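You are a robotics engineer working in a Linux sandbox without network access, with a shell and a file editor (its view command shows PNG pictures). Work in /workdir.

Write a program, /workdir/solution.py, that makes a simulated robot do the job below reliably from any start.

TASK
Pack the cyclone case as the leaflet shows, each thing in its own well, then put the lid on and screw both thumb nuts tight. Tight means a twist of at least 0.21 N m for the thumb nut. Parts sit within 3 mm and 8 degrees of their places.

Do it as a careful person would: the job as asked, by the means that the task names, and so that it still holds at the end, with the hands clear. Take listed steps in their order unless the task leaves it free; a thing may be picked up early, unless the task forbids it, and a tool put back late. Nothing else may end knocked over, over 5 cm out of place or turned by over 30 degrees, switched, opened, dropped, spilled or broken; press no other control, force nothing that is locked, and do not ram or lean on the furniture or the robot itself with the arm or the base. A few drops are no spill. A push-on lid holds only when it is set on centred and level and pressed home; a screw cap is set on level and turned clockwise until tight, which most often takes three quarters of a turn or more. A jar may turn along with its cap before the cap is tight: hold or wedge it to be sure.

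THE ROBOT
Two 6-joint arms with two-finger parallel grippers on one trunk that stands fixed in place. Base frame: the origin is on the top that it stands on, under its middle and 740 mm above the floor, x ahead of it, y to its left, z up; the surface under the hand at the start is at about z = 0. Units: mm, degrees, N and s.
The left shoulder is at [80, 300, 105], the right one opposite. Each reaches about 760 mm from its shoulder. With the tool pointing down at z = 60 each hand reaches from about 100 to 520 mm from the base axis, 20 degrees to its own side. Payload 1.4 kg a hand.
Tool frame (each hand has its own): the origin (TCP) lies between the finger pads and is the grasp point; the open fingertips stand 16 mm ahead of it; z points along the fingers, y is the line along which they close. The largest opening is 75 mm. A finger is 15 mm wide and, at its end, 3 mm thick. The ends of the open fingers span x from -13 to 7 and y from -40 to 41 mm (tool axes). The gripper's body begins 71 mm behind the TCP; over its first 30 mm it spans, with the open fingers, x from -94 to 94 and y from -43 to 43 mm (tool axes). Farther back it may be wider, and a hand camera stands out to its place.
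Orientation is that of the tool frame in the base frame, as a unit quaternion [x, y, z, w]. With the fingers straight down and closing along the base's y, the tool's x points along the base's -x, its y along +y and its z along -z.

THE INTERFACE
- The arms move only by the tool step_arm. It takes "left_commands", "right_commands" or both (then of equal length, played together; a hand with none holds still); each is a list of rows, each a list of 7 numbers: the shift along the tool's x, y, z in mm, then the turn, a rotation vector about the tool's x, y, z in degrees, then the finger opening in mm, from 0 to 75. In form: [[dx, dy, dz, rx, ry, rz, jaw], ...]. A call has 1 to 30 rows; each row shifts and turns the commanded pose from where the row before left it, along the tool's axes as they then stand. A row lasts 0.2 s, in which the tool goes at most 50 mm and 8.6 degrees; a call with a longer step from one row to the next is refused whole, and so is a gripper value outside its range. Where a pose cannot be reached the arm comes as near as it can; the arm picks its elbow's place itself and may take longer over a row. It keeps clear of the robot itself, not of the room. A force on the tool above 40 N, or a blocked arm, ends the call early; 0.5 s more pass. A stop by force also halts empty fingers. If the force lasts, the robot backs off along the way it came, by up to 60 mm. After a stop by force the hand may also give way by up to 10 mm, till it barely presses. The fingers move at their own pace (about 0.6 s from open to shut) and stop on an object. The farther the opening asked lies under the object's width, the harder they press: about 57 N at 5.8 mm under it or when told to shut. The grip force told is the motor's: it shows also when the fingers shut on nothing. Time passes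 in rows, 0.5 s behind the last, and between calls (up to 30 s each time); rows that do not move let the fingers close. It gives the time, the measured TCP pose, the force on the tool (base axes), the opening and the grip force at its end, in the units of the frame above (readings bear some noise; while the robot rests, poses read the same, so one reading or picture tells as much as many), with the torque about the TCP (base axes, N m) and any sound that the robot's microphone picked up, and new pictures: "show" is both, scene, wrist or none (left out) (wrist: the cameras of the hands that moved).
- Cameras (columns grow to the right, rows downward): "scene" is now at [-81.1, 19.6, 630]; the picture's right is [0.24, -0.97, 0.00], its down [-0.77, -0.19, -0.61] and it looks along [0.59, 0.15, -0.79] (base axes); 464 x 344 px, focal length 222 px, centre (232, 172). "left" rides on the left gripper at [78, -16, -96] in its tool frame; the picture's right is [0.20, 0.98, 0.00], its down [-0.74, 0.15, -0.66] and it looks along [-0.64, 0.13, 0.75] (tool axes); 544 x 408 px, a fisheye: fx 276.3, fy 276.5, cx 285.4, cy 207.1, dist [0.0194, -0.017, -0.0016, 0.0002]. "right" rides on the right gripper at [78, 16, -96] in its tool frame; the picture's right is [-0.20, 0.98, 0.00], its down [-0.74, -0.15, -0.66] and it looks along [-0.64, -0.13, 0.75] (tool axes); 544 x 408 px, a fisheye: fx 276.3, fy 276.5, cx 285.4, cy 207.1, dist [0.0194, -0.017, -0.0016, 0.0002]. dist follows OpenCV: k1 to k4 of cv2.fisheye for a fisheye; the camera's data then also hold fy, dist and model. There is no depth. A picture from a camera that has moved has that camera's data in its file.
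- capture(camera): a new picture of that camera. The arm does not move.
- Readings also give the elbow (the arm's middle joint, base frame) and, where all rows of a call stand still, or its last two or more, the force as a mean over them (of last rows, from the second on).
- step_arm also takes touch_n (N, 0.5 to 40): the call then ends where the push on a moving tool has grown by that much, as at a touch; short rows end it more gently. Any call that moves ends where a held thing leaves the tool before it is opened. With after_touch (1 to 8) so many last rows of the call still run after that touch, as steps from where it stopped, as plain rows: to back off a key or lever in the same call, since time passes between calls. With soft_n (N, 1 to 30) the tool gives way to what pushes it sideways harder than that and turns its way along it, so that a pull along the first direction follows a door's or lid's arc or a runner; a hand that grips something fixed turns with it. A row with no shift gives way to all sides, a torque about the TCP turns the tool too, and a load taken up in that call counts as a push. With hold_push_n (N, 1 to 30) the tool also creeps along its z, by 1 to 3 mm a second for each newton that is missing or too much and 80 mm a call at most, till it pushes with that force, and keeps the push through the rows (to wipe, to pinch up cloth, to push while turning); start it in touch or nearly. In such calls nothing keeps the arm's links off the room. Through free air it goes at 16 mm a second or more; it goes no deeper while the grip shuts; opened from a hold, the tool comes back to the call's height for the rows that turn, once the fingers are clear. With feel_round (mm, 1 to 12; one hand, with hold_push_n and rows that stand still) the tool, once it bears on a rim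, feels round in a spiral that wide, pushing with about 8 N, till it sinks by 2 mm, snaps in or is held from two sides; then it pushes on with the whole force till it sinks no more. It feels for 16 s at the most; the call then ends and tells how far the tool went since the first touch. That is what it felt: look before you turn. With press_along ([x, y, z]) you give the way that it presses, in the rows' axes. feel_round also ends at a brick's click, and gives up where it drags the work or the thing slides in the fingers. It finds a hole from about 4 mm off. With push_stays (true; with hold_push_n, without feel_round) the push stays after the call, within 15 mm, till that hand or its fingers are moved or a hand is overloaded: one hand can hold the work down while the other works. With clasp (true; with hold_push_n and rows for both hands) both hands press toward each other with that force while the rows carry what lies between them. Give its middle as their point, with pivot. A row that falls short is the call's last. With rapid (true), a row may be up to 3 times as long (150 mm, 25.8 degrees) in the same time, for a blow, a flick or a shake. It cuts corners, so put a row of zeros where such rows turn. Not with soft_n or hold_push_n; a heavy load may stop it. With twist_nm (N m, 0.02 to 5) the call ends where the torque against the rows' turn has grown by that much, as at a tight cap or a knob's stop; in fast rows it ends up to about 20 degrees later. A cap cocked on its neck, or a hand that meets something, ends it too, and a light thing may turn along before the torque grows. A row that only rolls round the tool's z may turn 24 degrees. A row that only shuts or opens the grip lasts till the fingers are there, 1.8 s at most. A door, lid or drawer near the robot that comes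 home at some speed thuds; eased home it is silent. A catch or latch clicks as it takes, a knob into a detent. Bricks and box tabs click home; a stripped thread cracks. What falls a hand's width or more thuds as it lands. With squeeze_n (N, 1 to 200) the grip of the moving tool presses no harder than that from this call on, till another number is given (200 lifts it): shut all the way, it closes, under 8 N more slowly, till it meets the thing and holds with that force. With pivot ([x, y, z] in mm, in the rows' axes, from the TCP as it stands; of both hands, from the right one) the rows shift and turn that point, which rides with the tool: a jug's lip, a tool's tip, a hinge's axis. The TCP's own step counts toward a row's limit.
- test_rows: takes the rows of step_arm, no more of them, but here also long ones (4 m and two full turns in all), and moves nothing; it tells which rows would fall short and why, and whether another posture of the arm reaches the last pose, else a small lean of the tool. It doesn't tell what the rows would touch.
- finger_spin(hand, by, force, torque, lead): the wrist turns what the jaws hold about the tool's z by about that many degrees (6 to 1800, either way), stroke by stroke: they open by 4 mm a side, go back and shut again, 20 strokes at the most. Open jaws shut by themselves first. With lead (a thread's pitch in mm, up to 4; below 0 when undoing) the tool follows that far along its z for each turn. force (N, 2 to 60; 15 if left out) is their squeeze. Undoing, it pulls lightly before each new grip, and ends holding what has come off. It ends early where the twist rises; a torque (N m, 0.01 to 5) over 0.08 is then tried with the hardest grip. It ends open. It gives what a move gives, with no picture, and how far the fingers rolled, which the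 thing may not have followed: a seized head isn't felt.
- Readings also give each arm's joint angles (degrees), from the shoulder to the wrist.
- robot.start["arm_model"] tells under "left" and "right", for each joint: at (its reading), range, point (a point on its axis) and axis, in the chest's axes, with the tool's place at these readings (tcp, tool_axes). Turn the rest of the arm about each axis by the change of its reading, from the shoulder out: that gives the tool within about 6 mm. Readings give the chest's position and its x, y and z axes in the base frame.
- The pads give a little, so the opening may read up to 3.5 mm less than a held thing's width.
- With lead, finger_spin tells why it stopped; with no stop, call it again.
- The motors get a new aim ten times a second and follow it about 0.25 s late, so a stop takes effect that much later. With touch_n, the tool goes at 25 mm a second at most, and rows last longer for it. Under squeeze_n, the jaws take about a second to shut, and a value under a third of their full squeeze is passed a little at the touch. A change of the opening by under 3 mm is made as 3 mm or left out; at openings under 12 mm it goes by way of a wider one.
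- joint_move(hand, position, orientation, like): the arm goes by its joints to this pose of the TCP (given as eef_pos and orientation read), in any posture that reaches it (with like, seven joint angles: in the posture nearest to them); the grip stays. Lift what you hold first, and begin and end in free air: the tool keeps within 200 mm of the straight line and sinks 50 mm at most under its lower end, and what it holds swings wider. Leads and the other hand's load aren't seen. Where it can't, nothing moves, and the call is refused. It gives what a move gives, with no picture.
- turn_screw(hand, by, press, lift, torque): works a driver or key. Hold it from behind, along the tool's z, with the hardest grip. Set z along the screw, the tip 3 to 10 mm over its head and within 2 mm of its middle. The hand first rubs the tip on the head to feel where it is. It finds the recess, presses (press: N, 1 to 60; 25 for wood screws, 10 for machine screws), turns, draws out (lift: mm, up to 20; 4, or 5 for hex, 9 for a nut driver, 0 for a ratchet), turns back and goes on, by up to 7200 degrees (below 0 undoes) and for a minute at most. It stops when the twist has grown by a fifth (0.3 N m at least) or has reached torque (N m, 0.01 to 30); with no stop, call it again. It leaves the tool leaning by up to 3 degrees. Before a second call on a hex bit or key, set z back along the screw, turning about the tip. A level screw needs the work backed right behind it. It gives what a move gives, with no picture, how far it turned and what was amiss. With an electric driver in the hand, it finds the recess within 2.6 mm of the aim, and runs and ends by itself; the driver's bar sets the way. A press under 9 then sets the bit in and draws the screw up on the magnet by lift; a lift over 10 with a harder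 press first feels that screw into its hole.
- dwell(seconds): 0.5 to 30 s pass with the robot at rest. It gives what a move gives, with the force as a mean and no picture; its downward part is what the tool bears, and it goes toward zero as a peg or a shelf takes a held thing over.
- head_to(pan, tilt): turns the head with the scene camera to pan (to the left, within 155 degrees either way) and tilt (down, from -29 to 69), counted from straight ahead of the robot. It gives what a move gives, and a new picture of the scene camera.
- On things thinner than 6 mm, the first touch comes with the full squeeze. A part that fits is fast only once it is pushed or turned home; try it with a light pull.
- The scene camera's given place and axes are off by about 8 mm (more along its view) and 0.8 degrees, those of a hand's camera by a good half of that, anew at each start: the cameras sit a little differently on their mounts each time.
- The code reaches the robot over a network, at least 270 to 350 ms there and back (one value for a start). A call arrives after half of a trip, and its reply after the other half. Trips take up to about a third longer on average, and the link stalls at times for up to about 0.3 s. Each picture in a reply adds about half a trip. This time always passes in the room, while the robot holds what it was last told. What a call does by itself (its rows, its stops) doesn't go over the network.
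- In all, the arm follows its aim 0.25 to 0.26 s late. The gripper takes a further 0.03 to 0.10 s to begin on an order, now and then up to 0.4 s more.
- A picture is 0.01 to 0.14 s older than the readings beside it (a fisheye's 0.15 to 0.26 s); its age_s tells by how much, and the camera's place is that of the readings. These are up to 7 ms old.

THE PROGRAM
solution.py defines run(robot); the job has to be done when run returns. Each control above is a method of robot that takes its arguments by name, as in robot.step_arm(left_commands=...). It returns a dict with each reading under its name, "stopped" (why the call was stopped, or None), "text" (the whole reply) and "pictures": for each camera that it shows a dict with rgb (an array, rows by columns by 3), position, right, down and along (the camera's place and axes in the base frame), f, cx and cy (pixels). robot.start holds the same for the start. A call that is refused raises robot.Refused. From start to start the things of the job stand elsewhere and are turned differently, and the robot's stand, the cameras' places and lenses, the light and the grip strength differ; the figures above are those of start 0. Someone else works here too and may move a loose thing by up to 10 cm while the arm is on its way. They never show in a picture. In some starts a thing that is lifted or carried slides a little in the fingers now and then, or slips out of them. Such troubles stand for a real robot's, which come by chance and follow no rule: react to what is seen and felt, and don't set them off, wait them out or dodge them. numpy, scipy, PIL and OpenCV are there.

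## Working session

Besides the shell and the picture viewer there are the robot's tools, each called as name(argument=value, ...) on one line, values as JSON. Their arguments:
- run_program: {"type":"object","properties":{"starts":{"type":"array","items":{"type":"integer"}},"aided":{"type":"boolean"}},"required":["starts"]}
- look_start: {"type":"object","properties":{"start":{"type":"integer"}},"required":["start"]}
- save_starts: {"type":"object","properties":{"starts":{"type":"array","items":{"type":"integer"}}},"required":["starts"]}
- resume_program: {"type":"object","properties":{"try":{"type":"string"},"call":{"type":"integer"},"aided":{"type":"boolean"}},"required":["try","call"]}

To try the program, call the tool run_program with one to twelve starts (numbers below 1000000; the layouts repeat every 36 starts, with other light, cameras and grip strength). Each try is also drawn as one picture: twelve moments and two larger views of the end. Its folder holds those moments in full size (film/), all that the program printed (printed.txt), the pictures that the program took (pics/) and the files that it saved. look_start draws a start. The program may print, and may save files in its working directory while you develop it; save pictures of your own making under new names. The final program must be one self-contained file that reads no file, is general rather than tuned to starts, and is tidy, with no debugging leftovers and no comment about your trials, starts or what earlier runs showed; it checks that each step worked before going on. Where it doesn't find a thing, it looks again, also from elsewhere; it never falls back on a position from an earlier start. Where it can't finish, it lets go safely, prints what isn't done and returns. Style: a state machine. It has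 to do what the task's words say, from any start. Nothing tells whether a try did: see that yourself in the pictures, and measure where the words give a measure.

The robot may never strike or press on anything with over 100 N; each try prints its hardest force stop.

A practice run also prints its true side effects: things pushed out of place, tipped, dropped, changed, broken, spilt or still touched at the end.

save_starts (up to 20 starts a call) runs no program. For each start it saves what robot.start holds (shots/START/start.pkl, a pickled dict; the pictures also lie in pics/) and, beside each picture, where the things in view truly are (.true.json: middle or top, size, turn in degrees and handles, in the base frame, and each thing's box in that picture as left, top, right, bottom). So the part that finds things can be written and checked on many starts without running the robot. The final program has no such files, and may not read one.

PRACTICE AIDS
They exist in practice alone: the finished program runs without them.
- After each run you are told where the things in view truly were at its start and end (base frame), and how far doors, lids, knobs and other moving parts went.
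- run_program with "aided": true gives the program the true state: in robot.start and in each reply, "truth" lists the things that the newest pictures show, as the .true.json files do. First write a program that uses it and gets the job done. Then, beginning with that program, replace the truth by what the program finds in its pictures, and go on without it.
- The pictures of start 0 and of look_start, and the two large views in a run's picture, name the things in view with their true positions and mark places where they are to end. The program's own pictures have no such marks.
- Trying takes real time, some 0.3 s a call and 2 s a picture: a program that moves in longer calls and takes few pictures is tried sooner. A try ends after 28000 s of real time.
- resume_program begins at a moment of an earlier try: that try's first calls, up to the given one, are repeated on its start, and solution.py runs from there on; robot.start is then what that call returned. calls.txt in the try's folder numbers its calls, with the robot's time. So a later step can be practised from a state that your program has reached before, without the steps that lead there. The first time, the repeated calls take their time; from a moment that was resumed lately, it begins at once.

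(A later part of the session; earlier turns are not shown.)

```bash
cd /workdir; cat src/a_geom.py src/b_model.py src/b_zkit.py; head -c 1200 src/b_colours.py
```

```text
"""Pack the cyclone case as its leaflet shows, put the lid on and tighten both thumb nuts.

Every thing is modelled by a few painted convex solids.  Each picture is compared with
these models, and one Kalman filter keeps the places of the things together with the
errors of the arms and cameras.  A state machine then picks, carries and fits one thing
after the other, and checks each step by sight and by feel.
Units: mm, degrees, N and s.
"""
import re
from collections import Counter, namedtuple

import cv2
import numpy as np
from scipy.optimize import lsq_linear
from scipy.spatial import ConvexHull
from scipy.spatial.transform import Rotation

# ---------------------------------------------------------------- frames

X, Y, Z = np.eye(3)
EYE = np.eye(4)
HANDS = ("left", "right")


def turn(axis, angle):
    """Frame(s) turned about a coordinate axis (0, 1 or 2)."""
    a = np.radians(angle)
    i, j = (axis + 1) % 3, (axis + 2) % 3
    T = np.zeros(np.shape(a) + (4, 4))
    T[..., axis, axis] = T[..., 3, 3] = 1
    T[..., i, i] = T[..., j, j] = np.cos(a)
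    T[..., j, i] = np.sin(a)
    T[..., i, j] = -np.sin(a)
    return T


def shift(x=0.0, y=0.0, z=0.0):
    """Frame(s) shifted by x, y, z."""
    T = np.zeros(np.broadcast(x, y, z).shape + (4, 4)) + np.eye(4)
    T[..., 0, 3], T[..., 1, 3], T[..., 2, 3] = x, y, z
    return T


def inv(T):
    out = np.zeros_like(T)
    out[..., :3, :3] = np.swapaxes(T[..., :3, :3], -1, -2)
    out[..., :3, 3] = -np.einsum("...ji,...j->...i", T[..., :3, :3], T[..., :3, 3])
    out[..., 3, 3] = 1
    return out


def apply(T, points):
    """Points (n x 3) carried by the frame(s) T."""
    return points @ np.swapaxes(T[..., :3, :3], -1, -2) + T[..., None, :3, 3]


def twist(v):
    """Frame(s) from a rotation vector and a shift."""
    v = np.asarray(v, float)
    T = shift(v[..., 3], v[..., 4], v[..., 5])
    T[..., :3, :3] = Rotation.from_rotvec(v[..., :3], degrees=True).as_matrix()
    return T


def untwist(T):
    return np.concatenate([Rotation.from_matrix(T[..., :3, :3]).as_rotvec(degrees=True), T[..., :3, 3]], -1)


def norm(v):
    return np.linalg.norm(v, axis=-1)


def unit(v):
    return v / (norm(v)[..., None] + 1e-12)


def wrap(angle, period=360.0):
    return (angle + period / 2) % period - period / 2


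def heading(v):
    return np.degrees(np.arctan2(v[..., 1], v[..., 0]))


def between(a, b):
    return np.degrees(np.arccos(np.clip(np.sum(unit(a) * unit(b), -1), -1, 1)))


def place(T):
    return T[..., :3, 3]


# ---------------------------------------------------------------- arm kinematics
# Joints: yaw, shoulder, elbow, wrist pitch, wrist yaw, roll; all zero with the forearm level.

BASE = {"left": np.array([60.0, 300.0, 105.0]), "right": np.array([60.0, -300.0, 105.0])}
SHOULDER, UPPER, FORE, WRIST = 20.0, 264.0, (245.0, 60.0), 74.0
TOOL = turn(1, 90) @ shift(44.0, 0, 166.35)
LOW = np.array([-145.0, -60.0, -70.0, -88.0, -88.0, -118.0])
HIGH = np.array([145.0, 118.0, 85.0, 88.0, 88.0, 118.0])
DOWN = turn(1, 180)


def joints_of(reply, hand):
    q, s = reply[hand + "_joint angles"], 1 if hand == "right" else -1
    return np.array([s * q[0], q[1], q[3] - 90, q[4], s * (90 - q[5]), s * q[6]])


def tool_of(reply, hand):
    T = shift(*reply[hand + "_eef_pos"])
    T[:3, :3] = Rotation.from_quat(reply[hand + "_orientation"]).as_matrix()
    return T


def links(hand, q):
    """Frames of upper arm, forearm, wrist and tool."""
    upper = shift(*BASE[hand]) @ turn(2, q[..., 0]) @ shift(SHOULDER) @ turn(1, q[..., 1])
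    fore = upper @ shift(z=UPPER) @ turn(1, q[..., 2])
    wrist = fore @ shift(FORE[0], 0, FORE[1]) @ turn(1, q[..., 3])
    return upper, fore, wrist, wrist @ shift(WRIST) @ turn(2, q[..., 4]) @ turn(0, q[..., 5]) @ TOOL


def forward(hand, q):
    return links(hand, q)[3]


def inverse(hand, T):
    """Joint angles for the tool pose(s) T, elbow up; NaN where the arm is too short."""
    flange = shift(*-BASE[hand]) @ T @ inv(TOOL)
    yaw = heading(place(flange))
    flange = turn(2, -yaw) @ flange
    side = np.degrees(np.arcsin(np.clip(flange[..., 1, 0], -1, 1)))
    pitch = np.degrees(np.arctan2(-flange[..., 2, 0], flange[..., 0, 0]))
    rest = turn(2, -side) @ turn(1, -pitch) @ flange
    roll = np.degrees(np.arctan2(rest[..., 2, 1], rest[..., 1, 1]))
    out = flange[..., 0, 3] - WRIST * np.cos(np.radians(pitch)) - SHOULDER
    up = flange[..., 2, 3] + WRIST * np.sin(np.radians(pitch))
    fore = np.hypot(*FORE)
    cos = (out ** 2 + up ** 2 - UPPER ** 2 - fore ** 2) / (2 * UPPER * fore)
    bend = np.arccos(np.where(abs(cos) <= 1, cos, np.nan))
    shoulder = np.degrees(np.arctan2(out, up) - np.arctan2(fore * np.sin(bend), UPPER + fore * np.cos(bend)))
    elbow = np.degrees(bend - np.arctan2(*FORE))
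    return np.stack([yaw, shoulder, elbow, pitch - shoulder - elbow, side, roll], -1)


def slopes(hand, q, tip=EYE):
    """The pose of a frame that rides on the tool, and its twist for a degree of each joint."""
    poses = forward(hand, q + np.vstack([np.zeros(6), np.eye(6) * 0.01])) @ tip
    return poses[0], untwist(inv(poses[0]) @ poses[1:]).T / 0.01


def slack(q):
    """Degrees left to the nearest joint limit."""
    return np.nan_to_num(np.minimum(q - LOW, HIGH - q), nan=-99.0).min(-1)


# ---------------------------------------------------------------- shapes

PAINT = {name: i for i, name in enumerate(COLOURS)}
TABLE, UNKNOWN = PAINT["table"], len(PAINT)


class Solid:
    """The convex hull of some points; paints maps a face's direction to another paint."""

    def __init__(self, points, paint, paints=(), bulky=True):
        self.points, self.bulky = np.asarray(points, float), bulky
        hull = ConvexHull(self.points)
        planes, face = np.unique(hull.equations.round(4) + 0.0, axis=0, return_inverse=True)
        self.normal, self.offset = planes[:, :3], planes[:, 3]
        self.paint = np.full(len(planes), PAINT.get(paint, UNKNOWN))
        for direction, other in paints:
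            self.paint[self.normal @ direction > 0.95] = PAINT[other]
        edges = np.array([[*np.delete(corners, k), face[i], face[j]]
                          for i, corners in enumerate(hull.simplices)
                          for k, j in enumerate(hull.neighbors[i]) if face[i] < face[j]])
        self.ends, self.sides = self.points[edges[:, :2]], edges[:, 2:]
        self.sharp = between(*self.normal[self.sides.T]) > 40
        self.triangles, self.face = self.points[hull.simplices], face
        self.middle = (self.points.min(0) + self.points.max(0)) / 2
        self.radius = norm(self.points - self.middle).max()

    def hit(self, origin, rays):
        """Distance along each ray (inf for a miss) and the face that it meets."""
        slope = rays @ self.normal.T
        slope[slope == 0] = 1e-9
        t = -(self.normal @ origin + self.offset) / slope
        enter = np.where(slope < 0, t, -np.inf)
        face, near = enter.argmax(1), enter.max(1)
        return np.where((near > 0) & (near <= np.where(slope > 0, t, np.inf).min(1)), near, np.inf), face

    def distance(self, points):
        """A lower bound of the points' distance from the solid; below zero inside."""
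        return (points @ self.normal.T + self.offset).max(-1)


def block(x, y, z, paint, paints=(), bulky=True):
    return Solid([(a, b, c) for a in x for b in y for c in z], paint, paints, bulky)


def lathe(profile, paint, at=np.eye(4), top=None, sides=24, bulky=True):
    """A solid turned about z from (height, radius) pairs."""
    a = (np.arange(sides) + 0.5) * 2 * np.pi / sides
    grow = 2 / (1 + np.cos(np.pi / sides))
    points = np.array([(grow * r * np.cos(t), grow * r * np.sin(t), z) for z, r in profile for t in a])
    return Solid(apply(at, points), paint, [(at[:3, 2], top)] if top else [], bulky)


def rounded(half_x, half_y, height, radius, bevel, paint):
    """A standing block whose edges along y are rounded, and the others bevelled."""
    a = np.radians(np.arange(0, 91, 22.5))
    return Solid([(sx * (half_x - radius + (radius - cut) * np.cos(t)), sy * (half_y - bevel + cut),
                   height / 2 + sz * (height / 2 - radius + (radius - cut) * np.sin(t)))
                  for sx in (-1, 1) for sy in (-1, 1) for sz in (-1, 1) for cut in (0, bevel) for t in a], paint)


def pm(half, middle=0.0):
    return middle - half, middle + half


def rays_near(middle, radius, origin, rays):
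    """Indices of the rays that pass through a sphere."""
    to = middle - origin
    gap = to @ to - radius ** 2
    return np.flatnonzero(rays @ to > np.sqrt(gap)) if gap > 0 else np.arange(len(rays))


class Shape:
    """Solids in one frame, with samples of their painted surface."""

    def __init__(self, *solids):
        self.solids = solids
        corners = np.vstack([s.points for s in solids])
        self.low, self.high = corners.min(0), corners.max(0)
        self.middle = (self.low + self.high) / 2
        self.radius = norm(corners - self.middle).max()
        self.box = np.stack(np.meshgrid(*zip(self.low, self.high)), -1).reshape(-1, 3)
        self.skins = {}

    def skin(self, count):
        """About so many surface samples: points, normals, paints and the area of each."""
        if count not in self.skins:
            triangles = np.vstack([s.triangles for s in self.solids])
            normal = np.vstack([s.normal[s.face] for s in self.solids])
            paint = np.concatenate([s.paint[s.face] for s in self.solids])
            area = norm(np.cross(triangles[:, 1] - triangles[:, 0], triangles[:, 2] - triangles[:, 0])) / 2
            i = np.arange(count) + 0.5
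            k = np.searchsorted(np.cumsum(area), i * area.sum() / count)
            u, v = np.sqrt(i * 0.7548777 % 1), i * 0.5698403 % 1
            points = np.einsum("nk,nkj->nj", np.c_[1 - u, u * v, u * (1 - v)], triangles[k])
            bare = np.min([s.distance(points + 0.03 * normal[k]) for s in self.solids], 0) > 0
            self.skins[count] = points[bare], normal[k][bare], paint[k][bare], area.sum() / count
        return self.skins[count]

    def hit(self, origin, rays):
        depth, paint = np.full(len(rays), np.inf), np.full(len(rays), UNKNOWN)
        for solid in self.solids:
            i = rays_near(solid.middle, solid.radius, origin, rays)
            if len(i):
                t, face = solid.hit(origin, rays[i])
                nearer = t < depth[i]
                depth[i[nearer]], paint[i[nearer]] = t[nearer], solid.paint[face[nearer]]
        return depth, paint

    def distance(self, points):
        return np.min([s.distance(points) for s in self.solids if s.bulky], 0)

    def outline(self, eye, spacing):
        """Points and directions on the edges that may show from the eye, spaced by an angle."""
        ends = []
        for s in self.solids:
            front = (s.normal @ eye + s.offset > 0)[s.sides]
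            shown = (front[:, 0] != front[:, 1]) | (s.sharp & front[:, 0])
            ends.append(s.ends[shown & (s.paint[s.sides[:, 0]] != UNKNOWN)])
        a, b = np.vstack(ends).transpose(1, 0, 2)
        run = np.r_[0, np.cumsum(np.radians(between(a - eye, b - eye)))]
        at = np.arange(spacing / 2, run[-1], spacing)
        k = np.searchsorted(run, at) - 1
        return a[k] + (b - a)[k] * ((at - run[k]) / np.diff(run)[k])[:, None], unit(b - a)[k]


# ---------------------------------------------------------------- the kit
# A thing's frame lies under its middle, x along its length, its front toward -y.

FLOOR, TRAY, FOAM, LID, STUD_X, STUD_TOP = 12.0, 32.0, 40.0, 55.0, 122.0, 102.0
PLAY_IN_WELL = 0.72
TORCH_AXIS = shift(z=14.5) @ turn(1, 90)
SHAPES = {
    "battery": Shape(lathe([(0, 15.6), (0.9, 16.5), (40.8, 16.5)], "navy"),
                     lathe([(40.8, 16.5), (58, 16.5)], "yellow"),
                     lathe([(58, 16.5), (58.8, 16.3)], "steel")),
    "tube": Shape(lathe([(0, 11), (1, 12), (21.6, 12)], "teal"),
                  lathe([(21.6, 12), (52.7, 12)], "white"),
                  lathe([(52.7, 12), (66, 12)], "teal")),
    "flask": Shape(lathe([(0, 13.1), (0.9, 14), (14.5, 14)], "black"),
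                   lathe([(14.5, 14), (36.2, 14)], "white"),
                   lathe([(36.2, 14), (42.5, 14), (50.8, 8.4)], "brown"),
                   lathe([(50.8, 8.4), (65, 8.4)], "white")),
    "candle": Shape(lathe([(0, 13.8), (1.2, 15), (56.5, 15)], "wax")),
    "bandage": Shape(lathe([(0, 16.2), (1.8, 18), (16, 18)], "pink"),
                     lathe([(16, 18), (38, 18)], "white"),
                     lathe([(38, 18), (52.4, 18)], "pink")),
    "radio": Shape(rounded(47.7, 13.5, 62, 3.6, 1.7, "green"),
                   block(pm(37.8), pm(1.1, 5.7), (62, 64), "steel", bulky=False),
                   block((6, 43), (-13.55, -13.5), (37.2, 54.5), "wax", bulky=False)),
    "torch": Shape(lathe([(-50, 14.5), (-36.3, 14.5)], "black", TORCH_AXIS),
                   lathe([(-36.3, 12.5), (17.8, 12.5)], "yellow", TORCH_AXIS),
                   lathe([(17.8, 12.5), (25.9, 14.5), (49.8, 14.5)], "black", TORCH_AXIS, top="steel")),
    "tin": Shape(rounded(51, 12, 60, 12.5, 0.3, "gold"),
                 block(pm(43), pm(12.05), pm(23, 30), "red", bulky=False)),
    "matchbox": Shape(block(pm(18.5), pm(8), (0, 53.8), "blue", [(X, "brown"), (-X, "brown")])),
    "nut": Shape(lathe([(0, 15.6), (19.5, 15.6)], "black")),
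    "lid": Shape(block(pm(140), pm(100), (0, LID), "orange"),
                 block(pm(44.5), pm(6.5), (75.5, 84.6), "black"),
                 *[block(pm(6.5, x), pm(6.5), (LID, 75.5), "black") for x in pm(38)],
                 block(pm(85), (-73.7, -39.3), (LID, LID + 0.05), "white", bulky=False),
                 *[lathe([(LID, 5.3), (LID + 0.05, 5.3)], "black", shift(x), sides=12, bulky=False) for x in pm(STUD_X)]),
    "leaflet": Shape(Solid(apply(shift(y=-97) @ turn(0, -30), block(pm(212), (0, 2), (2, 305), None).points), "print")),
}

# The leaflet's steps: kind, place in the case, and the height of its foot where it starts to fit.
Seat = namedtuple("Seat", "kind x y z mouth")
STEPS = [[Seat("battery", x, 71, FLOOR, FOAM) for x in (-112, -68, -24, 20)],
         [Seat("flask", 107, 71, FLOOR, FOAM), Seat("tube", 63, 71, FLOOR, FOAM)],
         [Seat("torch", 56, 21, 27, FOAM), Seat("radio", -58, 21, FLOOR, FOAM)],
         [Seat("tin", x, -25, FLOOR, FOAM) for x in pm(56)],
         [Seat("candle", x, -71, FLOOR, FOAM) for x in (-107, -60, -13)],
         [Seat("bandage", 102, -71, FLOOR, FOAM), Seat("matchbox", 43, -71, FLOOR, FOAM)],
         [Seat("lid", 0, 0, TRAY, STUD_TOP - LID + 3)],
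         [Seat("nut", x, 0, TRAY + LID, STUD_TOP) for x in pm(STUD_X)]]
SEATS = [seat for step in STEPS for seat in step]
WELLS = [seat for seat in SEATS if seat.mouth == FOAM]

# period: the turn after which a thing looks the same (0 if round); telltales: the paints to look for;
# squeeze: the grip force; holds: x, z and width of the places to grip.
Kind = namedtuple("Kind", "count period telltales squeeze holds")
KINDS = {
    "case": Kind(1, 360, ["foam"], 0, ()),
    "leaflet": Kind(1, 360, ["print"], 0, ()),
    "lid": Kind(1, 360, ["orange"], 55, [(0, 75, 13)]),
    "battery": Kind(4, 0, ["navy", "yellow"], 40, [(0, 49, 33)]),
    "flask": Kind(1, 0, ["brown", "black", "white"], 35, [(0, 59, 17)]),
    "tube": Kind(1, 0, ["teal"], 30, [(0, 53, 24)]),
    "torch": Kind(1, 360, ["yellow"], 40, [(0, 19, 25), (-15, 19, 25)]),
    "radio": Kind(1, 360, ["green"], 45, [(0, 49, 28), (-20, 49, 28), (20, 49, 28)]),
    "tin": Kind(2, 180, ["gold", "red"], 45, [(0, 49, 24), (-20, 49, 24), (20, 49, 24)]),
    "candle": Kind(3, 0, ["wax"], 30, [(0, 47, 30)]),
    "bandage": Kind(1, 0, ["pink"], 20, [(0, 45, 36)]),
    "matchbox": Kind(1, 180, ["blue"], 20, [(0, 45, 16)]),
    "nut": Kind(2, 0, ["black"], 30, [(0, 13, 31)]),
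}


def well(seat):
    """The dark opening of a seat's well in the foam."""
    half = {"radio": (48, 14), "torch": (50, 15)}.get(seat.kind, SHAPES[seat.kind].high[:2]) + np.full(2, PLAY_IN_WELL)
    if KINDS[seat.kind].period:
        return block(pm(half[0], seat.x), pm(half[1], seat.y), (FOAM, FOAM + 0.05), "well", bulky=False)
    return lathe([(FOAM, half[0]), (FOAM + 0.05, half[0])], "well", shift(seat.x, seat.y), bulky=False)


SHAPES["case"] = Shape(
    Solid([(x, y, z) for z, cut in ((0, 4.6), (4.6, 0), (TRAY, 0)) for x in pm(140 - cut) for y in pm(100 - cut)], "orange"),
    block(pm(135.3), pm(95.3), (TRAY, FOAM), "foam"),
    *map(well, WELLS),
    *[lathe([(low, r), (high, r)], "steel", shift(x), sides=12)
      for x in pm(STUD_X) for low, high, r in ((FOAM, 83, 5.3), (83, STUD_TOP, 3.9))])
LEAFLET_BULK = Shape(Solid([(x, y, z) for x in pm(212) for y, z in ((-98, 0), (55, 267), (62, 267), (110, 0))], None))
LEAFLET_PLACE = shift(y=270)


def rests(kind):
    """The ways in which a thing can lie still with its middle over the origin; upright comes first."""
    shape = SHAPES[kind]
    turns = [EYE]
    if kind not in ("case", "leaflet", "lid", "torch"):
        turns += [turn(1, 90)] if KINDS[kind].period == 0 else [turn(0, 90), turn(0, -90), turn(1, 90), turn(1, -90)]
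    poses = [T @ shift(z=-shape.middle[2]) for T in turns]
    return [shift(z=-apply(T, shape.box)[:, 2].min()) @ T for T in poses]


# ---------------------------------------------------------------- the robot's body

def finger(side):
    """A finger in the tool frame, shut; side is the sign of y on which it stands."""
    tip, kink, root = (np.array([(8.2, 0, z), (8.2, front, z), (x, 0, z_back), (x, back, z_back)]) * (1, side, 1)
                       for z, front, x, z_back, back in ((13.5, 2.8, -4.2, 14.2, 2.8), (-11.8, 7, -23.5, -11.8, 3.8),
                                                         (-53.9, 24.5, -54.5, -53.9, 12)))
    return Shape(Solid([*tip, *kink], "finger"), Solid([*kink, *root], "finger"),
                 block((-85, 10), (-2 * side, 29 * side), (-75, -51.9), None))


FINGERS = [finger(side) for side in (-1, 1)]
MOUNT = {hand: np.array([[0.2028 * s, -0.7385, -0.6431, 78.2], [0.9792, 0.153 * s, 0.1332 * s, -15.8 * s],
                         [0, -0.6567, 0.7541, -96.1], [0, 0, 0, 1]]) for hand, s in zip(HANDS, (1, -1))}
GRIPPER = Shape(block((-98, 12), pm(56), (-105, -58), None), lathe([(-215, 42), (-100, 42)], None, shift(-44), sides=8))
STALK = {hand: Shape(Solid([*apply(MOUNT[hand], block(pm(17), pm(17), (-32, -1), None).points),
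                            *block((-20, -10), pm(9), (-135, -110), None).points], None)) for hand in HANDS}
UPPER_ARM = Shape(block(pm(48), pm(50), (-45, UPPER + 48), None))
FOREARM = Shape(Solid([(x, y, z) for x, zs in ((-48, (-48, 85)), (60, (-10, 100)), (290, (15, 105)))
                       for y in pm(50) for z in zs], None))
WRIST_BLOCK = Shape(block((-42, 112), pm(48), (-40, 82), None))
FOOT = Shape(block(pm(42), pm(105), (0, 12), None), lathe([(0, 52), (130, 60)], None, sides=8))
POLE_FOOT = Shape(lathe([(0, 55), (45, 55)], None, sides=12))
POLE = Shape(*POLE_FOOT.solids, lathe([(0, 28), (560, 28)], None, sides=8))


# ---------------------------------------------------------------- colours
# A colour is log(rgb / rgb of the table + 0.08).  Each paint has a mean, the lower triangle of the
# root of its covariance, and a share of stray pixels such as print and glints.

TABLE_RGB = (110, 125, 115)
COLOURS = {
    "table": ((-0.19, -0.22, -0.24), (0.325, 0.352, 0.056, 0.367, 0.058, 0.034), 1.00),
    "foam": ((-0.63, -0.75, -0.67), (0.248, 0.244, 0.039, 0.238, 0.036, 0.036), 0.03),
    "well": ((-1.57, -1.88, -1.92), (0.436, 0.286, 0.295, 0.221, 0.427, 0.083), 0.03),
    "orange": ((0.02, -0.82, -1.52), (0.389, 0.341, 0.081, 0.195, 0.228, 0.125), 0.05),
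    "steel": ((-0.39, -0.57, -0.56), (0.407, 0.397, 0.072, 0.394, 0.084, 0.055), 0.03),
    "black": ((-1.16, -1.31, -1.28), (0.231, 0.225, 0.082, 0.242, 0.085, 0.050), 0.13),
    "yellow": ((0.22, -0.13, -1.42), (0.279, 0.285, 0.054, 0.264, 0.071, 0.153), 0.04),
    "navy": ((-1.43, -1.44, -1.17), (0.468, 0.446, 0.114, 0.402, 0.199, 0.107), 0.03),
    "white": ((0.20, 0.05, 0.04), (0.350, 0.357, 0.050, 0.361, 0.050, 0.041), 0.03),
    "wax": ((0.22, 0.03, -0.02), (0.336, 0.354, 0.048, 0.370, 0.047, 0.035), 0.03),
    "green": ((-0.97, -0.51, -0.78
```

```bash
cd /workdir; cat src/d_move.py src/d_plan.py
```

```text
# ---------------------------------------------------------------- room to move

FAR = 30.0


def cloud(shape, count):
    """Corners and surface samples of a shape."""
    corners = np.vstack([s.points[::1 + len(s.points) // 20] for s in shape.solids if s.bulky])
    return np.vstack([corners, shape.skin(count)[0]])


FINGER_CLOUDS = [cloud(Shape(*finger.solids[:2]), 200) for finger in FINGERS]
HAND_CLOUD = {hand: np.vstack([cloud(GRIPPER, 220), cloud(STALK[hand], 110)]) for hand in HANDS}
LINK_CLOUDS = [cloud(UPPER_ARM, 40), cloud(FOREARM, 90), cloud(WRIST_BLOCK, 60)]


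class Room:
    """How clear one arm, and what it holds, stays of everything else."""

    def __init__(self, world, hand, without=(), extra=(), load=None):
        self.hand, self.load, self.floor = hand, load, world.floor
        other = HANDS[hand == "left"]
        self.parts = [(LEAFLET_BULK if b.kind == "leaflet" else b.shape, b.pose()) for b in world.present() if b not in without and b.status != "held"]
        self.parts += [(POLE, EYE), (FOOT, shift(*BASE[other][:2])), *extra]
        self.foot = [(FOOT, shift(*BASE[hand][:2]))]
        self.other_arm = world.arm_parts(other)

    @staticmethod
    def gaps(points, parts):
        """For each row of points, the least distance to the parts, FAR at most."""
        flat = points.reshape(-1, 3)
        x, y, z = np.float32(flat.T)
        gap = np.full(len(flat), FAR)
        for shape, pose in parts:
            corners = apply(pose, shape.box)
            low, high = corners.min(0) - FAR, corners.max(0) + FAR
            i = np.flatnonzero((z < high[2]) & (x > low[0]) & (x < high[0]) & (y > low[1]) & (y < high[1]))
            if len(i):
                gap[i] = np.minimum(gap[i], shape.distance(apply(inv(pose), flat[i])))
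        return gap.reshape(points.shape[:-1]).min(-1)

    def around(self, points):
        return np.minimum(self.gaps(points, self.parts + self.foot), points[..., 2].min(-1) + 2 - self.floor)

    def fingers(self, tools, opening):
        return self.around(np.concatenate([apply(tools @ shift(y=side * opening / 2), c) for c, side in zip(FINGER_CLOUDS, (-1, 1))], -2))

    def rest(self, q, other_arm=False):
        """Clearance of all but the fingers; links farther from the fingertips need more."""
        *frames, tools = links(self.hand, q)
        hand = apply(tools, HAND_CLOUD[self.hand])
        arm = np.concatenate([apply(f, c) for f, c in zip(frames, LINK_CLOUDS)], -2)
        gap = np.minimum(self.around(hand) - 2, self.gaps(arm, self.parts) - 8)
        if other_arm:
            gap = np.minimum(gap, self.gaps(np.concatenate([hand, arm], -2), self.other_arm) - 10)
        return gap

    def clearance(self, q, opening):
        tools = forward(self.hand, q)
        gap = np.minimum(self.rest(q, True), self.fingers(tools, opening))
        if self.load is not None:
            gap = np.minimum(gap, self.around(apply(tools, self.load)))
        return gap

    def route(self, start, goal, opening):
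        """Joint angles along a clear way through the air, or None."""
        ends = self.clearance(np.array([start, goal]), opening)
        tucked = [np.array([[q[0], shoulder, elbow, 80, 0, q[5]] for q in (start, goal)])
                  for shoulder, elbow in ((20, -35), (0, -15), (-20, 5), (-10, -35), (-35, -5), (-45, 15), (-35, -40))]
        lifted = [np.array([start, goal]) - (0, shoulder, elbow, 0, 0, 0) for shoulder, elbow in ((6, 3), (14, 4), (24, -6), (24, 10))]
        ways = [[start, goal]] + [[start, *via[pick], goal] for via in lifted + tucked for pick in ([0], [1], [0, 1])]
        ways += [[start, up[0], *via, up[1], goal] for up in lifted[1:3] for via in tucked]
        ways.sort(key=lambda w: norm(np.diff(w, axis=0)).sum())
        ways += [[start, *(lifted[1] + RANDOM.normal(0, (12, 14, 14, 25, 20, 30), (2, 6))), goal] for _ in range(150)]
        best, most = None, -6.0
        for way in ways:
            if len(way) > 2 and slack(np.array(way[1:-1])).min() < 1:
                continue
            path = resample(self.hand, np.array(way), 22, 8)
            spots = place(forward(self.hand, path))
            wanted = np.minimum(18, np.minimum(*(end + 0.15 * norm(spots - spots[k]) for end, k in zip(ends - 1, (0, -1)))))
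            gap = self.clearance(path, opening)
            spare = np.min(gap - wanted)
            if spare >= 0:
                return path
            if spare > most and gap.min() > min(*ends, 6) - 1:
                best, most = path, spare
        return best


def resample(hand, way, step, swing):
    """Joint angles along straight joint moves, at most so many mm and degrees of the tool apart."""
    dense = np.vstack([np.linspace(a, b, 8, endpoint=False) for a, b in zip(way, way[1:])] + [way[-1]])
    tools = forward(hand, dense)
    moves = untwist(inv(tools[:-1]) @ tools[1:])
    run = np.r_[0, np.cumsum(np.maximum(norm(moves[:, 3:]) / step, norm(moves[:, :3]) / swing) + 1e-9)]
    at = np.linspace(0, run[-1], int(np.ceil(run[-1])) + 1)
    return np.stack([np.interp(at, run, joint) for joint in dense.T], -1)


def line(start, goal, count=8):
    """Poses along a straight move."""
    share = np.linspace(0, 1, count + 1)[:, None]
    return start @ twist(share * untwist(inv(start) @ goal))


def viewpoints(room, target, distance, opening, now, shun=()):
    """Joint angles from which the hand's camera sees a point from above, the best first."""
    bearing, tilt, roll = (a.ravel() for a in np.meshgrid(np.arange(0, 360, 20), (8, 18, 28, 38, 48, 58), np.arange(0, 360, 20)))
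    sight = shift(*target) @ turn(2, bearing) @ turn(1, 180 - tilt) @ shift(z=-distance)
    q = inverse(room.hand, sight @ turn(2, roll) @ turn(0, -14) @ inv(MOUNT[room.hand]))
    cost = tilt + 0.04 * norm(q - now)
    for eye in shun:
        cost += np.maximum(0, 35 - between(place(sight) - target, eye - target)) * 2
    i = np.flatnonzero(slack(q) > 4)
    i = i[np.argsort(cost[i])][:150]
    return q[i[room.clearance(q[i], opening) > 18]] if len(i) else q[i]


# ---------------------------------------------------------------- moving
# A joint trails its command by an offset, by its play in the way it last went, and by the load.

PLAY = np.array([0.2, 0.65, 0.55, 0.38, 0.42, 0.38])
STIFFNESS = np.radians(np.radians([80e3, 80e3, 80e3, 10e3, 10e3, 10e3]))
SCATTER = np.array([0.15, 0.15, 0.15, 0.8, 0.8, 0.8])
CREEP = 0.25
STILL = np.zeros((1, 6))


class Arm:
    """Drives one arm to true poses, and learns how it trails its commands."""

    def __init__(self, robot, world, hand):
        self.robot, self.world, self.hand = robot, world, hand
        self.joints, self.tool = world.joints[hand], world.tool[hand]
        self.reply, self.jaw = robot.start, 75.0
        self.lag = Filter()
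        self.offset, self.play, self.load = (self.lag.new_slot() for _ in range(3))
        self.lag.x[self.play] = PLAY
        self.lag.blur(self.play, PLAY / 4)
        self.command = Frame(self.lag, None, tool_of(self.reply, hand), SCATTER / 3)

    def pose(self):
        return self.tool.pose()

    def angles(self):
        return self.joints.angles()

    def reading(self, name):
        return np.array(self.reply[f"{self.hand}_{name}"])

    def take(self, reply, lost=False):
        """Notes a reply; lost tells that the robot has changed the commanded pose by itself."""
        self.reply = reply
        self.world.read(reply)
        if lost or reply["stopped"] or "out of reach" in reply["text"]:
            pose = tool_of(reply, self.hand)
            exact = "commanded pose is now the measured one" in reply["text"] + str(reply["stopped"])
            self.command.put(None, pose, pose, SCATTER * (1 if exact else 8))
            return False
        return True

    def rows(self, rows, **options):
        """Plays rows of turns and shifts; tells whether they ran to their end."""
        for row in rows:
            self.command.offset = self.command.offset @ twist(row)
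        rows = [[*map(float, row[3:]), *map(float, row[:3]), float(self.jaw)] for row in rows]
        return self.take(self.robot.step_arm(**{self.hand + "_commands": rows}, **options), "hold_push_n" in options)

    def weigh(self, sigma):
        """Forgets the load; it may now be about so many newtons."""
        self.lag.fade(self.load, 0.0, np.r_[np.zeros(5), sigma])

    def trailing(self, q, way):
        """How the joints' lags depend on the unknowns of the lag filter."""
        pose, slope = slopes(self.hand, q)
        load = np.zeros((6, 6))
        load[:, 5] = pose[2, :3] @ slope[3:] / STIFFNESS
        return np.hstack([np.eye(6), np.diag(way), load, np.zeros((6, 6))])

    def follow(self, path, step=40.0, free=True, **options):
        """Goes through true joint angles; tells whether it got to their end.  Free is without contact."""
        before, command = self.joints.read, self.command.pose()
        aims, mark = [np.nan_to_num(inverse(self.hand, command))], before
        if norm(aims[0] - before) > 25:
            aims = [before]
        for q in resample(self.hand, path, step, 6.5)[1:] - (self.angles() - before):
            mark = np.clip(mark, q - CREEP, q + CREEP)
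            way = (q - mark) / CREEP
            aims.append(np.clip(q + self.trailing(q, way) @ self.lag.x, LOW - 1.5, HIGH + 1.5))
        aims = np.vstack([resample(self.hand, np.array(pair), 44, 7.6)[1:] for pair in zip(aims, aims[1:])])
        poses = np.concatenate([command[None], forward(self.hand, aims)])
        rows = untwist(inv(poses[:-1]) @ poses[1:])
        if not all(self.rows(part, **options) for part in np.array_split(rows, (len(rows) + 29) // 30)):
            return False
        self.lag.fade(self.offset, np.exp(-norm(self.joints.read - before) / 150), PLAY / 2)
        if free:
            self.learn(way)
        return True

    def learn(self, way):
        lag = self.trailing(self.joints.read, way)
        pose, slope = slopes(self.hand, self.joints.read + lag @ self.lag.x)
        rows = slope @ lag - np.linalg.solve(adjoint(pose), self.command.screws())
        noise = np.hstack([np.diag(SCATTER), slope * PLAY * (0.9 - 0.6 * abs(way))])
        self.lag.measure(rows, untwist(inv(pose) @ self.command.pose()), noise)

    def steer(self, goals, tip, spin):
        """Joint angles that bring a frame on the tool as near as they can to one pose after another."""
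        tip = inv(self.joints.pose()) @ self.pose() @ tip
        error, weight = self.angles() - self.joints.read, np.array([1.0, 1.0, spin, 2.0, 2.0, 1.0])
        path = [self.angles()]
        for goal in goals:
            q = path[-1]
            for _ in range(3):
                pose, slope = slopes(self.hand, q, tip)
                system = np.vstack([slope * weight[:, None], 0.3 * np.eye(6)])
                miss = np.r_[untwist(inv(pose) @ goal) * weight, np.zeros(6)]
                q = q + lsq_linear(system, miss, (LOW + error - q, HIGH + error - q), "bvls").x
            path.append(q)

    def straight(self, *goals, tip=EYE, spin=1.0, step=20.0, **options):
        """Moves a frame on the tool along straight lines through poses."""
        starts = (self.pose() @ tip, *goals)
        poses = np.concatenate([line(a, b, 1 + int(norm(place(b) - place(a)) / 12))[1:] for a, b in zip(starts, goals)])
        return self.follow(self.steer(poses, tip, spin), step, **options)

    def miss(self, goal, tip=EYE):
        """Turn and shift, in base axes, from a frame on the tool to a goal."""
        pose = self.pose() @ tip
        return (untwist(inv(pose) @ goal).reshape(2, 3) @ pose[:3, :3].T).ravel()

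    def set_jaw(self, opening, **options):
        self.jaw = opening
        self.rows(STILL, **options)

    def look(self, kinds=(), fallen=()):
        self.rows(STILL, show="wrist")
        return self.world.observe(self.hand, self.reply["pictures"][self.hand], kinds, fallen)


# ---------------------------------------------------------------- planning

# A station is a way for a hand to be at a thing: the thing's pose, the tool's pose in the thing's frame,
# the opening of the fingers, how far the hand can rise straight, and the shift to its standoff.
Station = namedtuple("Station", "cost hand pose hold opening rise lift")
# A plan is a pick and where it leads: to a seat or, without one, to a pose on the table.
Plan = namedtuple("Plan", "cost body pick seat goal")
Holds = namedtuple("Holds", "pose width pitch")
# Flat things that lie awkwardly far away are gripped askew, and the shutting fingers turn or tip them by these angles.
MISFITS = [(0, 0), *((skew, 0) for skew in (-15, 15, -30, 30, -42, 42)), *((0, tip) for tip in (-20, 20, -32, 32)),
           *((skew, tip) for skew in pm(25) for tip in pm(25))]
CLOUDS = {kind: cloud(shape, 60 + int(shape.radius)) for kind, shape in SHAPES.items()}
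CLOUDS["lid"] = CLOUDS["lid"][(CLOUDS["lid"][:, 2] > 1) | (abs(CLOUDS["lid"][:, :2]) > (135, 95)).any(1)]


def holds_of(kind):
    """The ways to hold a kind; with a positive pitch the fingers point away from the camera."""
    flips = (0, 180) if KINDS[kind].period == 360 else (0,)
    pitches = (*range(-70, 0, 10), 0, 5, 10, *range(15, 71, 5))
    table = [(shift(x, 0, z) @ turn(2, flip) @ turn(1, 180 - pitch) @ shift(z=-PAD), width, pitch)
             for x, z, width in KINDS[kind].holds for flip in flips for pitch in pitches]
    return Holds(*map(np.array, zip(*table)))


def seat_pose(world, seat):
    return world.case.pose() @ shift(seat.x, seat.y, seat.z)


def reachable(world, hand, tools):
    """Joint angles for tool poses, and how far their readings stay from the limits."""
    q = inverse(hand, tools)
    return q, slack(q - world.state.x[world.joints[hand].slot])


def leaning(world, hand, tools):
    """The same, but the tool leans outward where the wrist can't bend far enough."""
    limit = HIGH[3] - 3 + world.state.x[world.joints[hand].slot][3]
    for _ in range(4):
        q = np.nan_to_num(inverse(hand, tools))
        about = shift(*np.moveaxis(place(tools), -1, 0)) @ turn(2, q[..., 0])
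        tools = about @ turn(1, -0.7 * np.clip(q[..., 3] - limit, 0, 15)) @ inv(about) @ tools
    return reachable(world, hand, tools)


def stations(world, hand, body, pose, holds, seat=None, picking=False, without=()):
    """For each hold on a body at a pose: the best station of a hand, or None."""
    spins = np.arange(0, 360, KINDS[body.kind].period or 10)
    misfits = np.array(MISFITS[:1 if body.round or not picking else 7 if body.kind == "lid" else None])
    misfit, spin, hold = (a.ravel() for a in np.meshgrid(np.arange(len(misfits)), spins, np.arange(len(holds.pose))))
    poses = pose @ turn(2, spin)
    level = abs((poses @ holds.pose[hold])[:, 2, 1]) < 0.15
    about, (skew, tip) = shift(*place(holds.pose[hold] @ shift(z=PAD)).T), misfits[misfit].T
    halfway, poses = (poses @ about @ turn(2, share * skew) @ turn(0, share * tip) @ inv(about) for share in (0.5, 1))
    tools = shift(z=3.0 * (pose[2, 2] < 0.5)) @ poses @ holds.pose[hold]
    q, spare = reachable(world, hand, tools)
    i = np.flatnonzero((spare > 1.5) & level & (tools[:, 2, 2] < -0.3))

    needed = seat.mouth - seat.z + 10 if seat else 12
    up = max(95 - apply(pose, body.shape.box)[:, 2].min(), needed + 60 * (body.kind == "lid" and seat is not None), needed + 20)
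    back = unit((BASE[hand] - place(pose)) * (1, 1, 0))
    rises = np.array([r for r in (70, 45, 30) if up > r > needed] + [needed])
    lifts = np.array([back * b + Z * (up - less) for b, less in ((0, 0), (20, 0), (40, 10), (70, 20))[:2 if seat else 4]])
    risen = reachable(world, hand, shift(z=rises)[:, None] @ tools[i])[1] > 1
    stood = leaning(world, hand, shift(*lifts.T)[:, None] @ tools[i])[1] > 1
    good = stood.any(0) & risen[-1]
    i, rise, lift = i[good], rises[risen.argmax(0)][good], lifts[stood.argmax(0)][good]
    best = [None] * len(holds.pose)
    if not len(i):
        return best
    tools, q, hold, halfway, poses, skew = tools[i], q[i], hold[i], halfway[i], poses[i], np.hypot(skew, 1.2 * tip)[i]

    bare = Room(world, hand, (body, *without))
    room = Room(world, hand, (body, *without), [(body.shape, pose)] * picking)
    openings = np.minimum(holds.width[hold] + skew * 0.8 + np.array([8, 14, 22] if picking else [8])[:, None], 75)
    fingers = np.array([room.fingers(shift(z=4.0 * (not picking)) @ tools, opening) for opening in openings])
    opening = openings[fingers.argmax(0), np.arange(len(i))]
    clear = np.minimum(fingers.max(0), room.rest(q))
    k = np.flatnonzero((clear > 0) & ((skew > 0) | (not picking and not seat)))
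    for swept in (halfway, poses) if len(k) else ():
        clear[k] = np.minimum(clear[k], bare.gaps(apply(swept[k], CLOUDS[body.kind]), bare.parts + bare.foot))
    k = np.flatnonzero((clear > 0) & (norm(lift[:, :2]) > 0) & (rise < 70) & (not seat))
    for share in (0.4, 1.0) if len(k) else ():
        way = shift(*(lift[k] * share + Z * rise[k, None] * (1 - share)).T)
        clear[k] = np.min([clear[k], room.fingers(way @ tools[k], opening[k]),
                           np.nan_to_num(room.rest(leaning(world, hand, way @ tools[k])[0]), nan=-1),
                           bare.around(apply(way @ poses[k], CLOUDS[body.kind]))], 0)

    pitch = holds.pitch[hold]
    cost = 30 / (np.clip(clear, 0, 12) + 0.5) + np.maximum(0, 8 - spare[i]) / 2 + np.maximum(0, 45 - rise) / 15
    cost += np.maximum(0, -35 - q[:, 2]) / 5 + skew / 4 + abs(pitch) / 15 + abs(place(holds.pose[hold] @ shift(z=PAD))[:, 0]) / 12
    if seat:
        cost += np.maximum(0, pitch - 30) / 3 + np.maximum(0, -pitch) / 6 + abs(pitch) * 3 * (body.kind == "nut")
    for k in np.argsort(-cost):
        if clear[k] > 1:
            best[hold[k]] = Station(cost[k], hand, poses[k], inv(poses[k]) @ tools[k], opening[k], rise[k], lift[k])
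    return best


def either_hand(world, *args, **options):
    """The stations of both hands, and their costs."""
    found = [s for hand in HANDS for s in stations(world, hand, *args, **options)]
    return found, np.array([s.cost if s else np.inf for s in found])


def free_spots(world, body, shun=(), count=7):
    """Roomy places on the table, between the arms' feet and the big things, which are known to stand on it."""
    known = np.vstack([apply(b.pose(), b.shape.box)[:, :2] for b in world.present("case", "lid", "leaflet") if b.status != "held"]
                      + [BASE[hand][:2] for hand in HANDS])
    spots = np.stack(np.meshgrid(np.arange(80, 600, 20), np.arange(-500, 561, 20), 10), -1).reshape(-1, 3)
    planes = ConvexHull(known).equations
    spots = spots[((spots[:, :2] @ planes[:, :2].T + planes[:, 2]).max(1) < 0) & (apply(inv(world.case.pose()), spots)[:, 1] < 130)]
    room = Room(world, "left", [body])
    gap = np.min([shape.distance(apply(inv(pose), spots)) for shape, pose in room.parts + room.foot], 0) - body.shape.high[1]
    reach = np.array([norm((spots - BASE[hand])[:, :2]) for hand in HANDS])
    merit = np.minimum(gap, 75) - np.maximum(0, reach.max(0) - 440) / 5 - np.maximum(0, 200 - reach.min(0)) / 2
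    merit[np.any([gap < 14, *(norm(spots - point) < 150 for point in shun)], 0)] = -np.inf
    chosen = []
    while len(chosen) < count and np.isfinite(merit.max()):
        chosen.append(spots[merit.argmax()] * (1, 1, 0))
        merit[norm(spots - spots[merit.argmax()]) < 70] = -np.inf
    return chosen


def plan_relay(world, body, picks, first, last, shun=()):
    """The cheapest plan that sets a body on the table; first and last are the costs of its holds now and at its seat."""
    holds = holds_of(body.kind)
    useful = np.flatnonzero(np.isfinite(np.minimum(first, last)).reshape(2, -1).any(0))
    both, holds = np.r_[useful, useful + len(holds.pose)], Holds(*(column[useful] for column in holds))
    best = Plan(np.inf, body, None, None, None)
    for spot in free_spots(world, body, shun):
        for yaw in range(0, KINDS[body.kind].period or 1, 30):
            pose = shift(*spot) @ turn(2, yaw)
            middle = either_hand(world, body, pose, holds)[1]
            k = np.argmin(first[both] + middle)
            cost = first[both][k] + middle[k] + min(np.min(middle + last[both]), 80) + 6
            if cost < best.cost:
                best = Plan(cost, body, picks[both[k]], None, pose)
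        if best.cost < first.min() + min(last.min(), 80) + 22:
            break
    return best


def plan_step(world, bodies, seats, doubt):
    """The next move toward filling one of the seats, or None; doubt makes the choice of a grip vary."""
    plans, relays = [Plan(np.inf, None, None, None, None)], []
    for body in bodies:
        holds = holds_of(body.kind)
        picks, first = either_hand(world, body, body.pose(), holds, picking=True)
        first += RANDOM.uniform(0, 5 * doubt[body], len(first)) + 5 * doubt[body]
        for seat in seats if np.isfinite(first.min()) else ():
            if seat.kind == body.kind:
                last = either_hand(world, body, seat_pose(world, seat), holds, seat)[1]
                k = np.argmin(first + last)
                plans.append(Plan(first[k] + last[k], body, picks[k], seat, None))
                relays.append((first.min() + last.min() + 14, body, picks, first, last))
    if relays:
        bound, *relay = min(relays, key=lambda r: r[0])
        if bound < min(plan.cost for plan in plans):
            plans.append(plan_relay(world, *relay))
    best = min(plans, key=lambda plan: plan.cost)
    return best if np.isfinite(best.cost) else plan_clearing(world, bodies, seats)


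def plan_clearing(world, bodies, seats):
    """A move that takes away a thing which keeps the hands from a body or a seat, or None."""
    loose = [b for b in world.present() if b.status == "loose" and b.kind not in ("case", "leaflet", "lid")]
    jobs = [(body, body.pose(), {"picking": True}) for body in bodies]
    jobs += [(body, seat_pose(world, seat), {"seat": seat}) for seat in seats for body in bodies if body.kind == seat.kind]
    for body, pose, options in jobs:
        def possible(without):
            return np.isfinite(either_hand(world, body, pose, holds_of(body.kind), without=without, **options)[1].min())

        near = sorted((b for b in loose if b is not body), key=lambda b: norm(b.middle() - place(pose)))[:5]
        if possible([]) or not possible(near):
            continue
        for other in sorted(near, key=lambda b: not possible([b])):
            picks, first = either_hand(world, other, other.pose(), holds_of(other.kind), picking=True)
            plan = plan_relay(world, other, picks, first, np.ones(len(first)), [place(pose)]) if np.isfinite(first.min()) else None
            if plan and np.isfinite(plan.cost):
                return plan
    return None
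```

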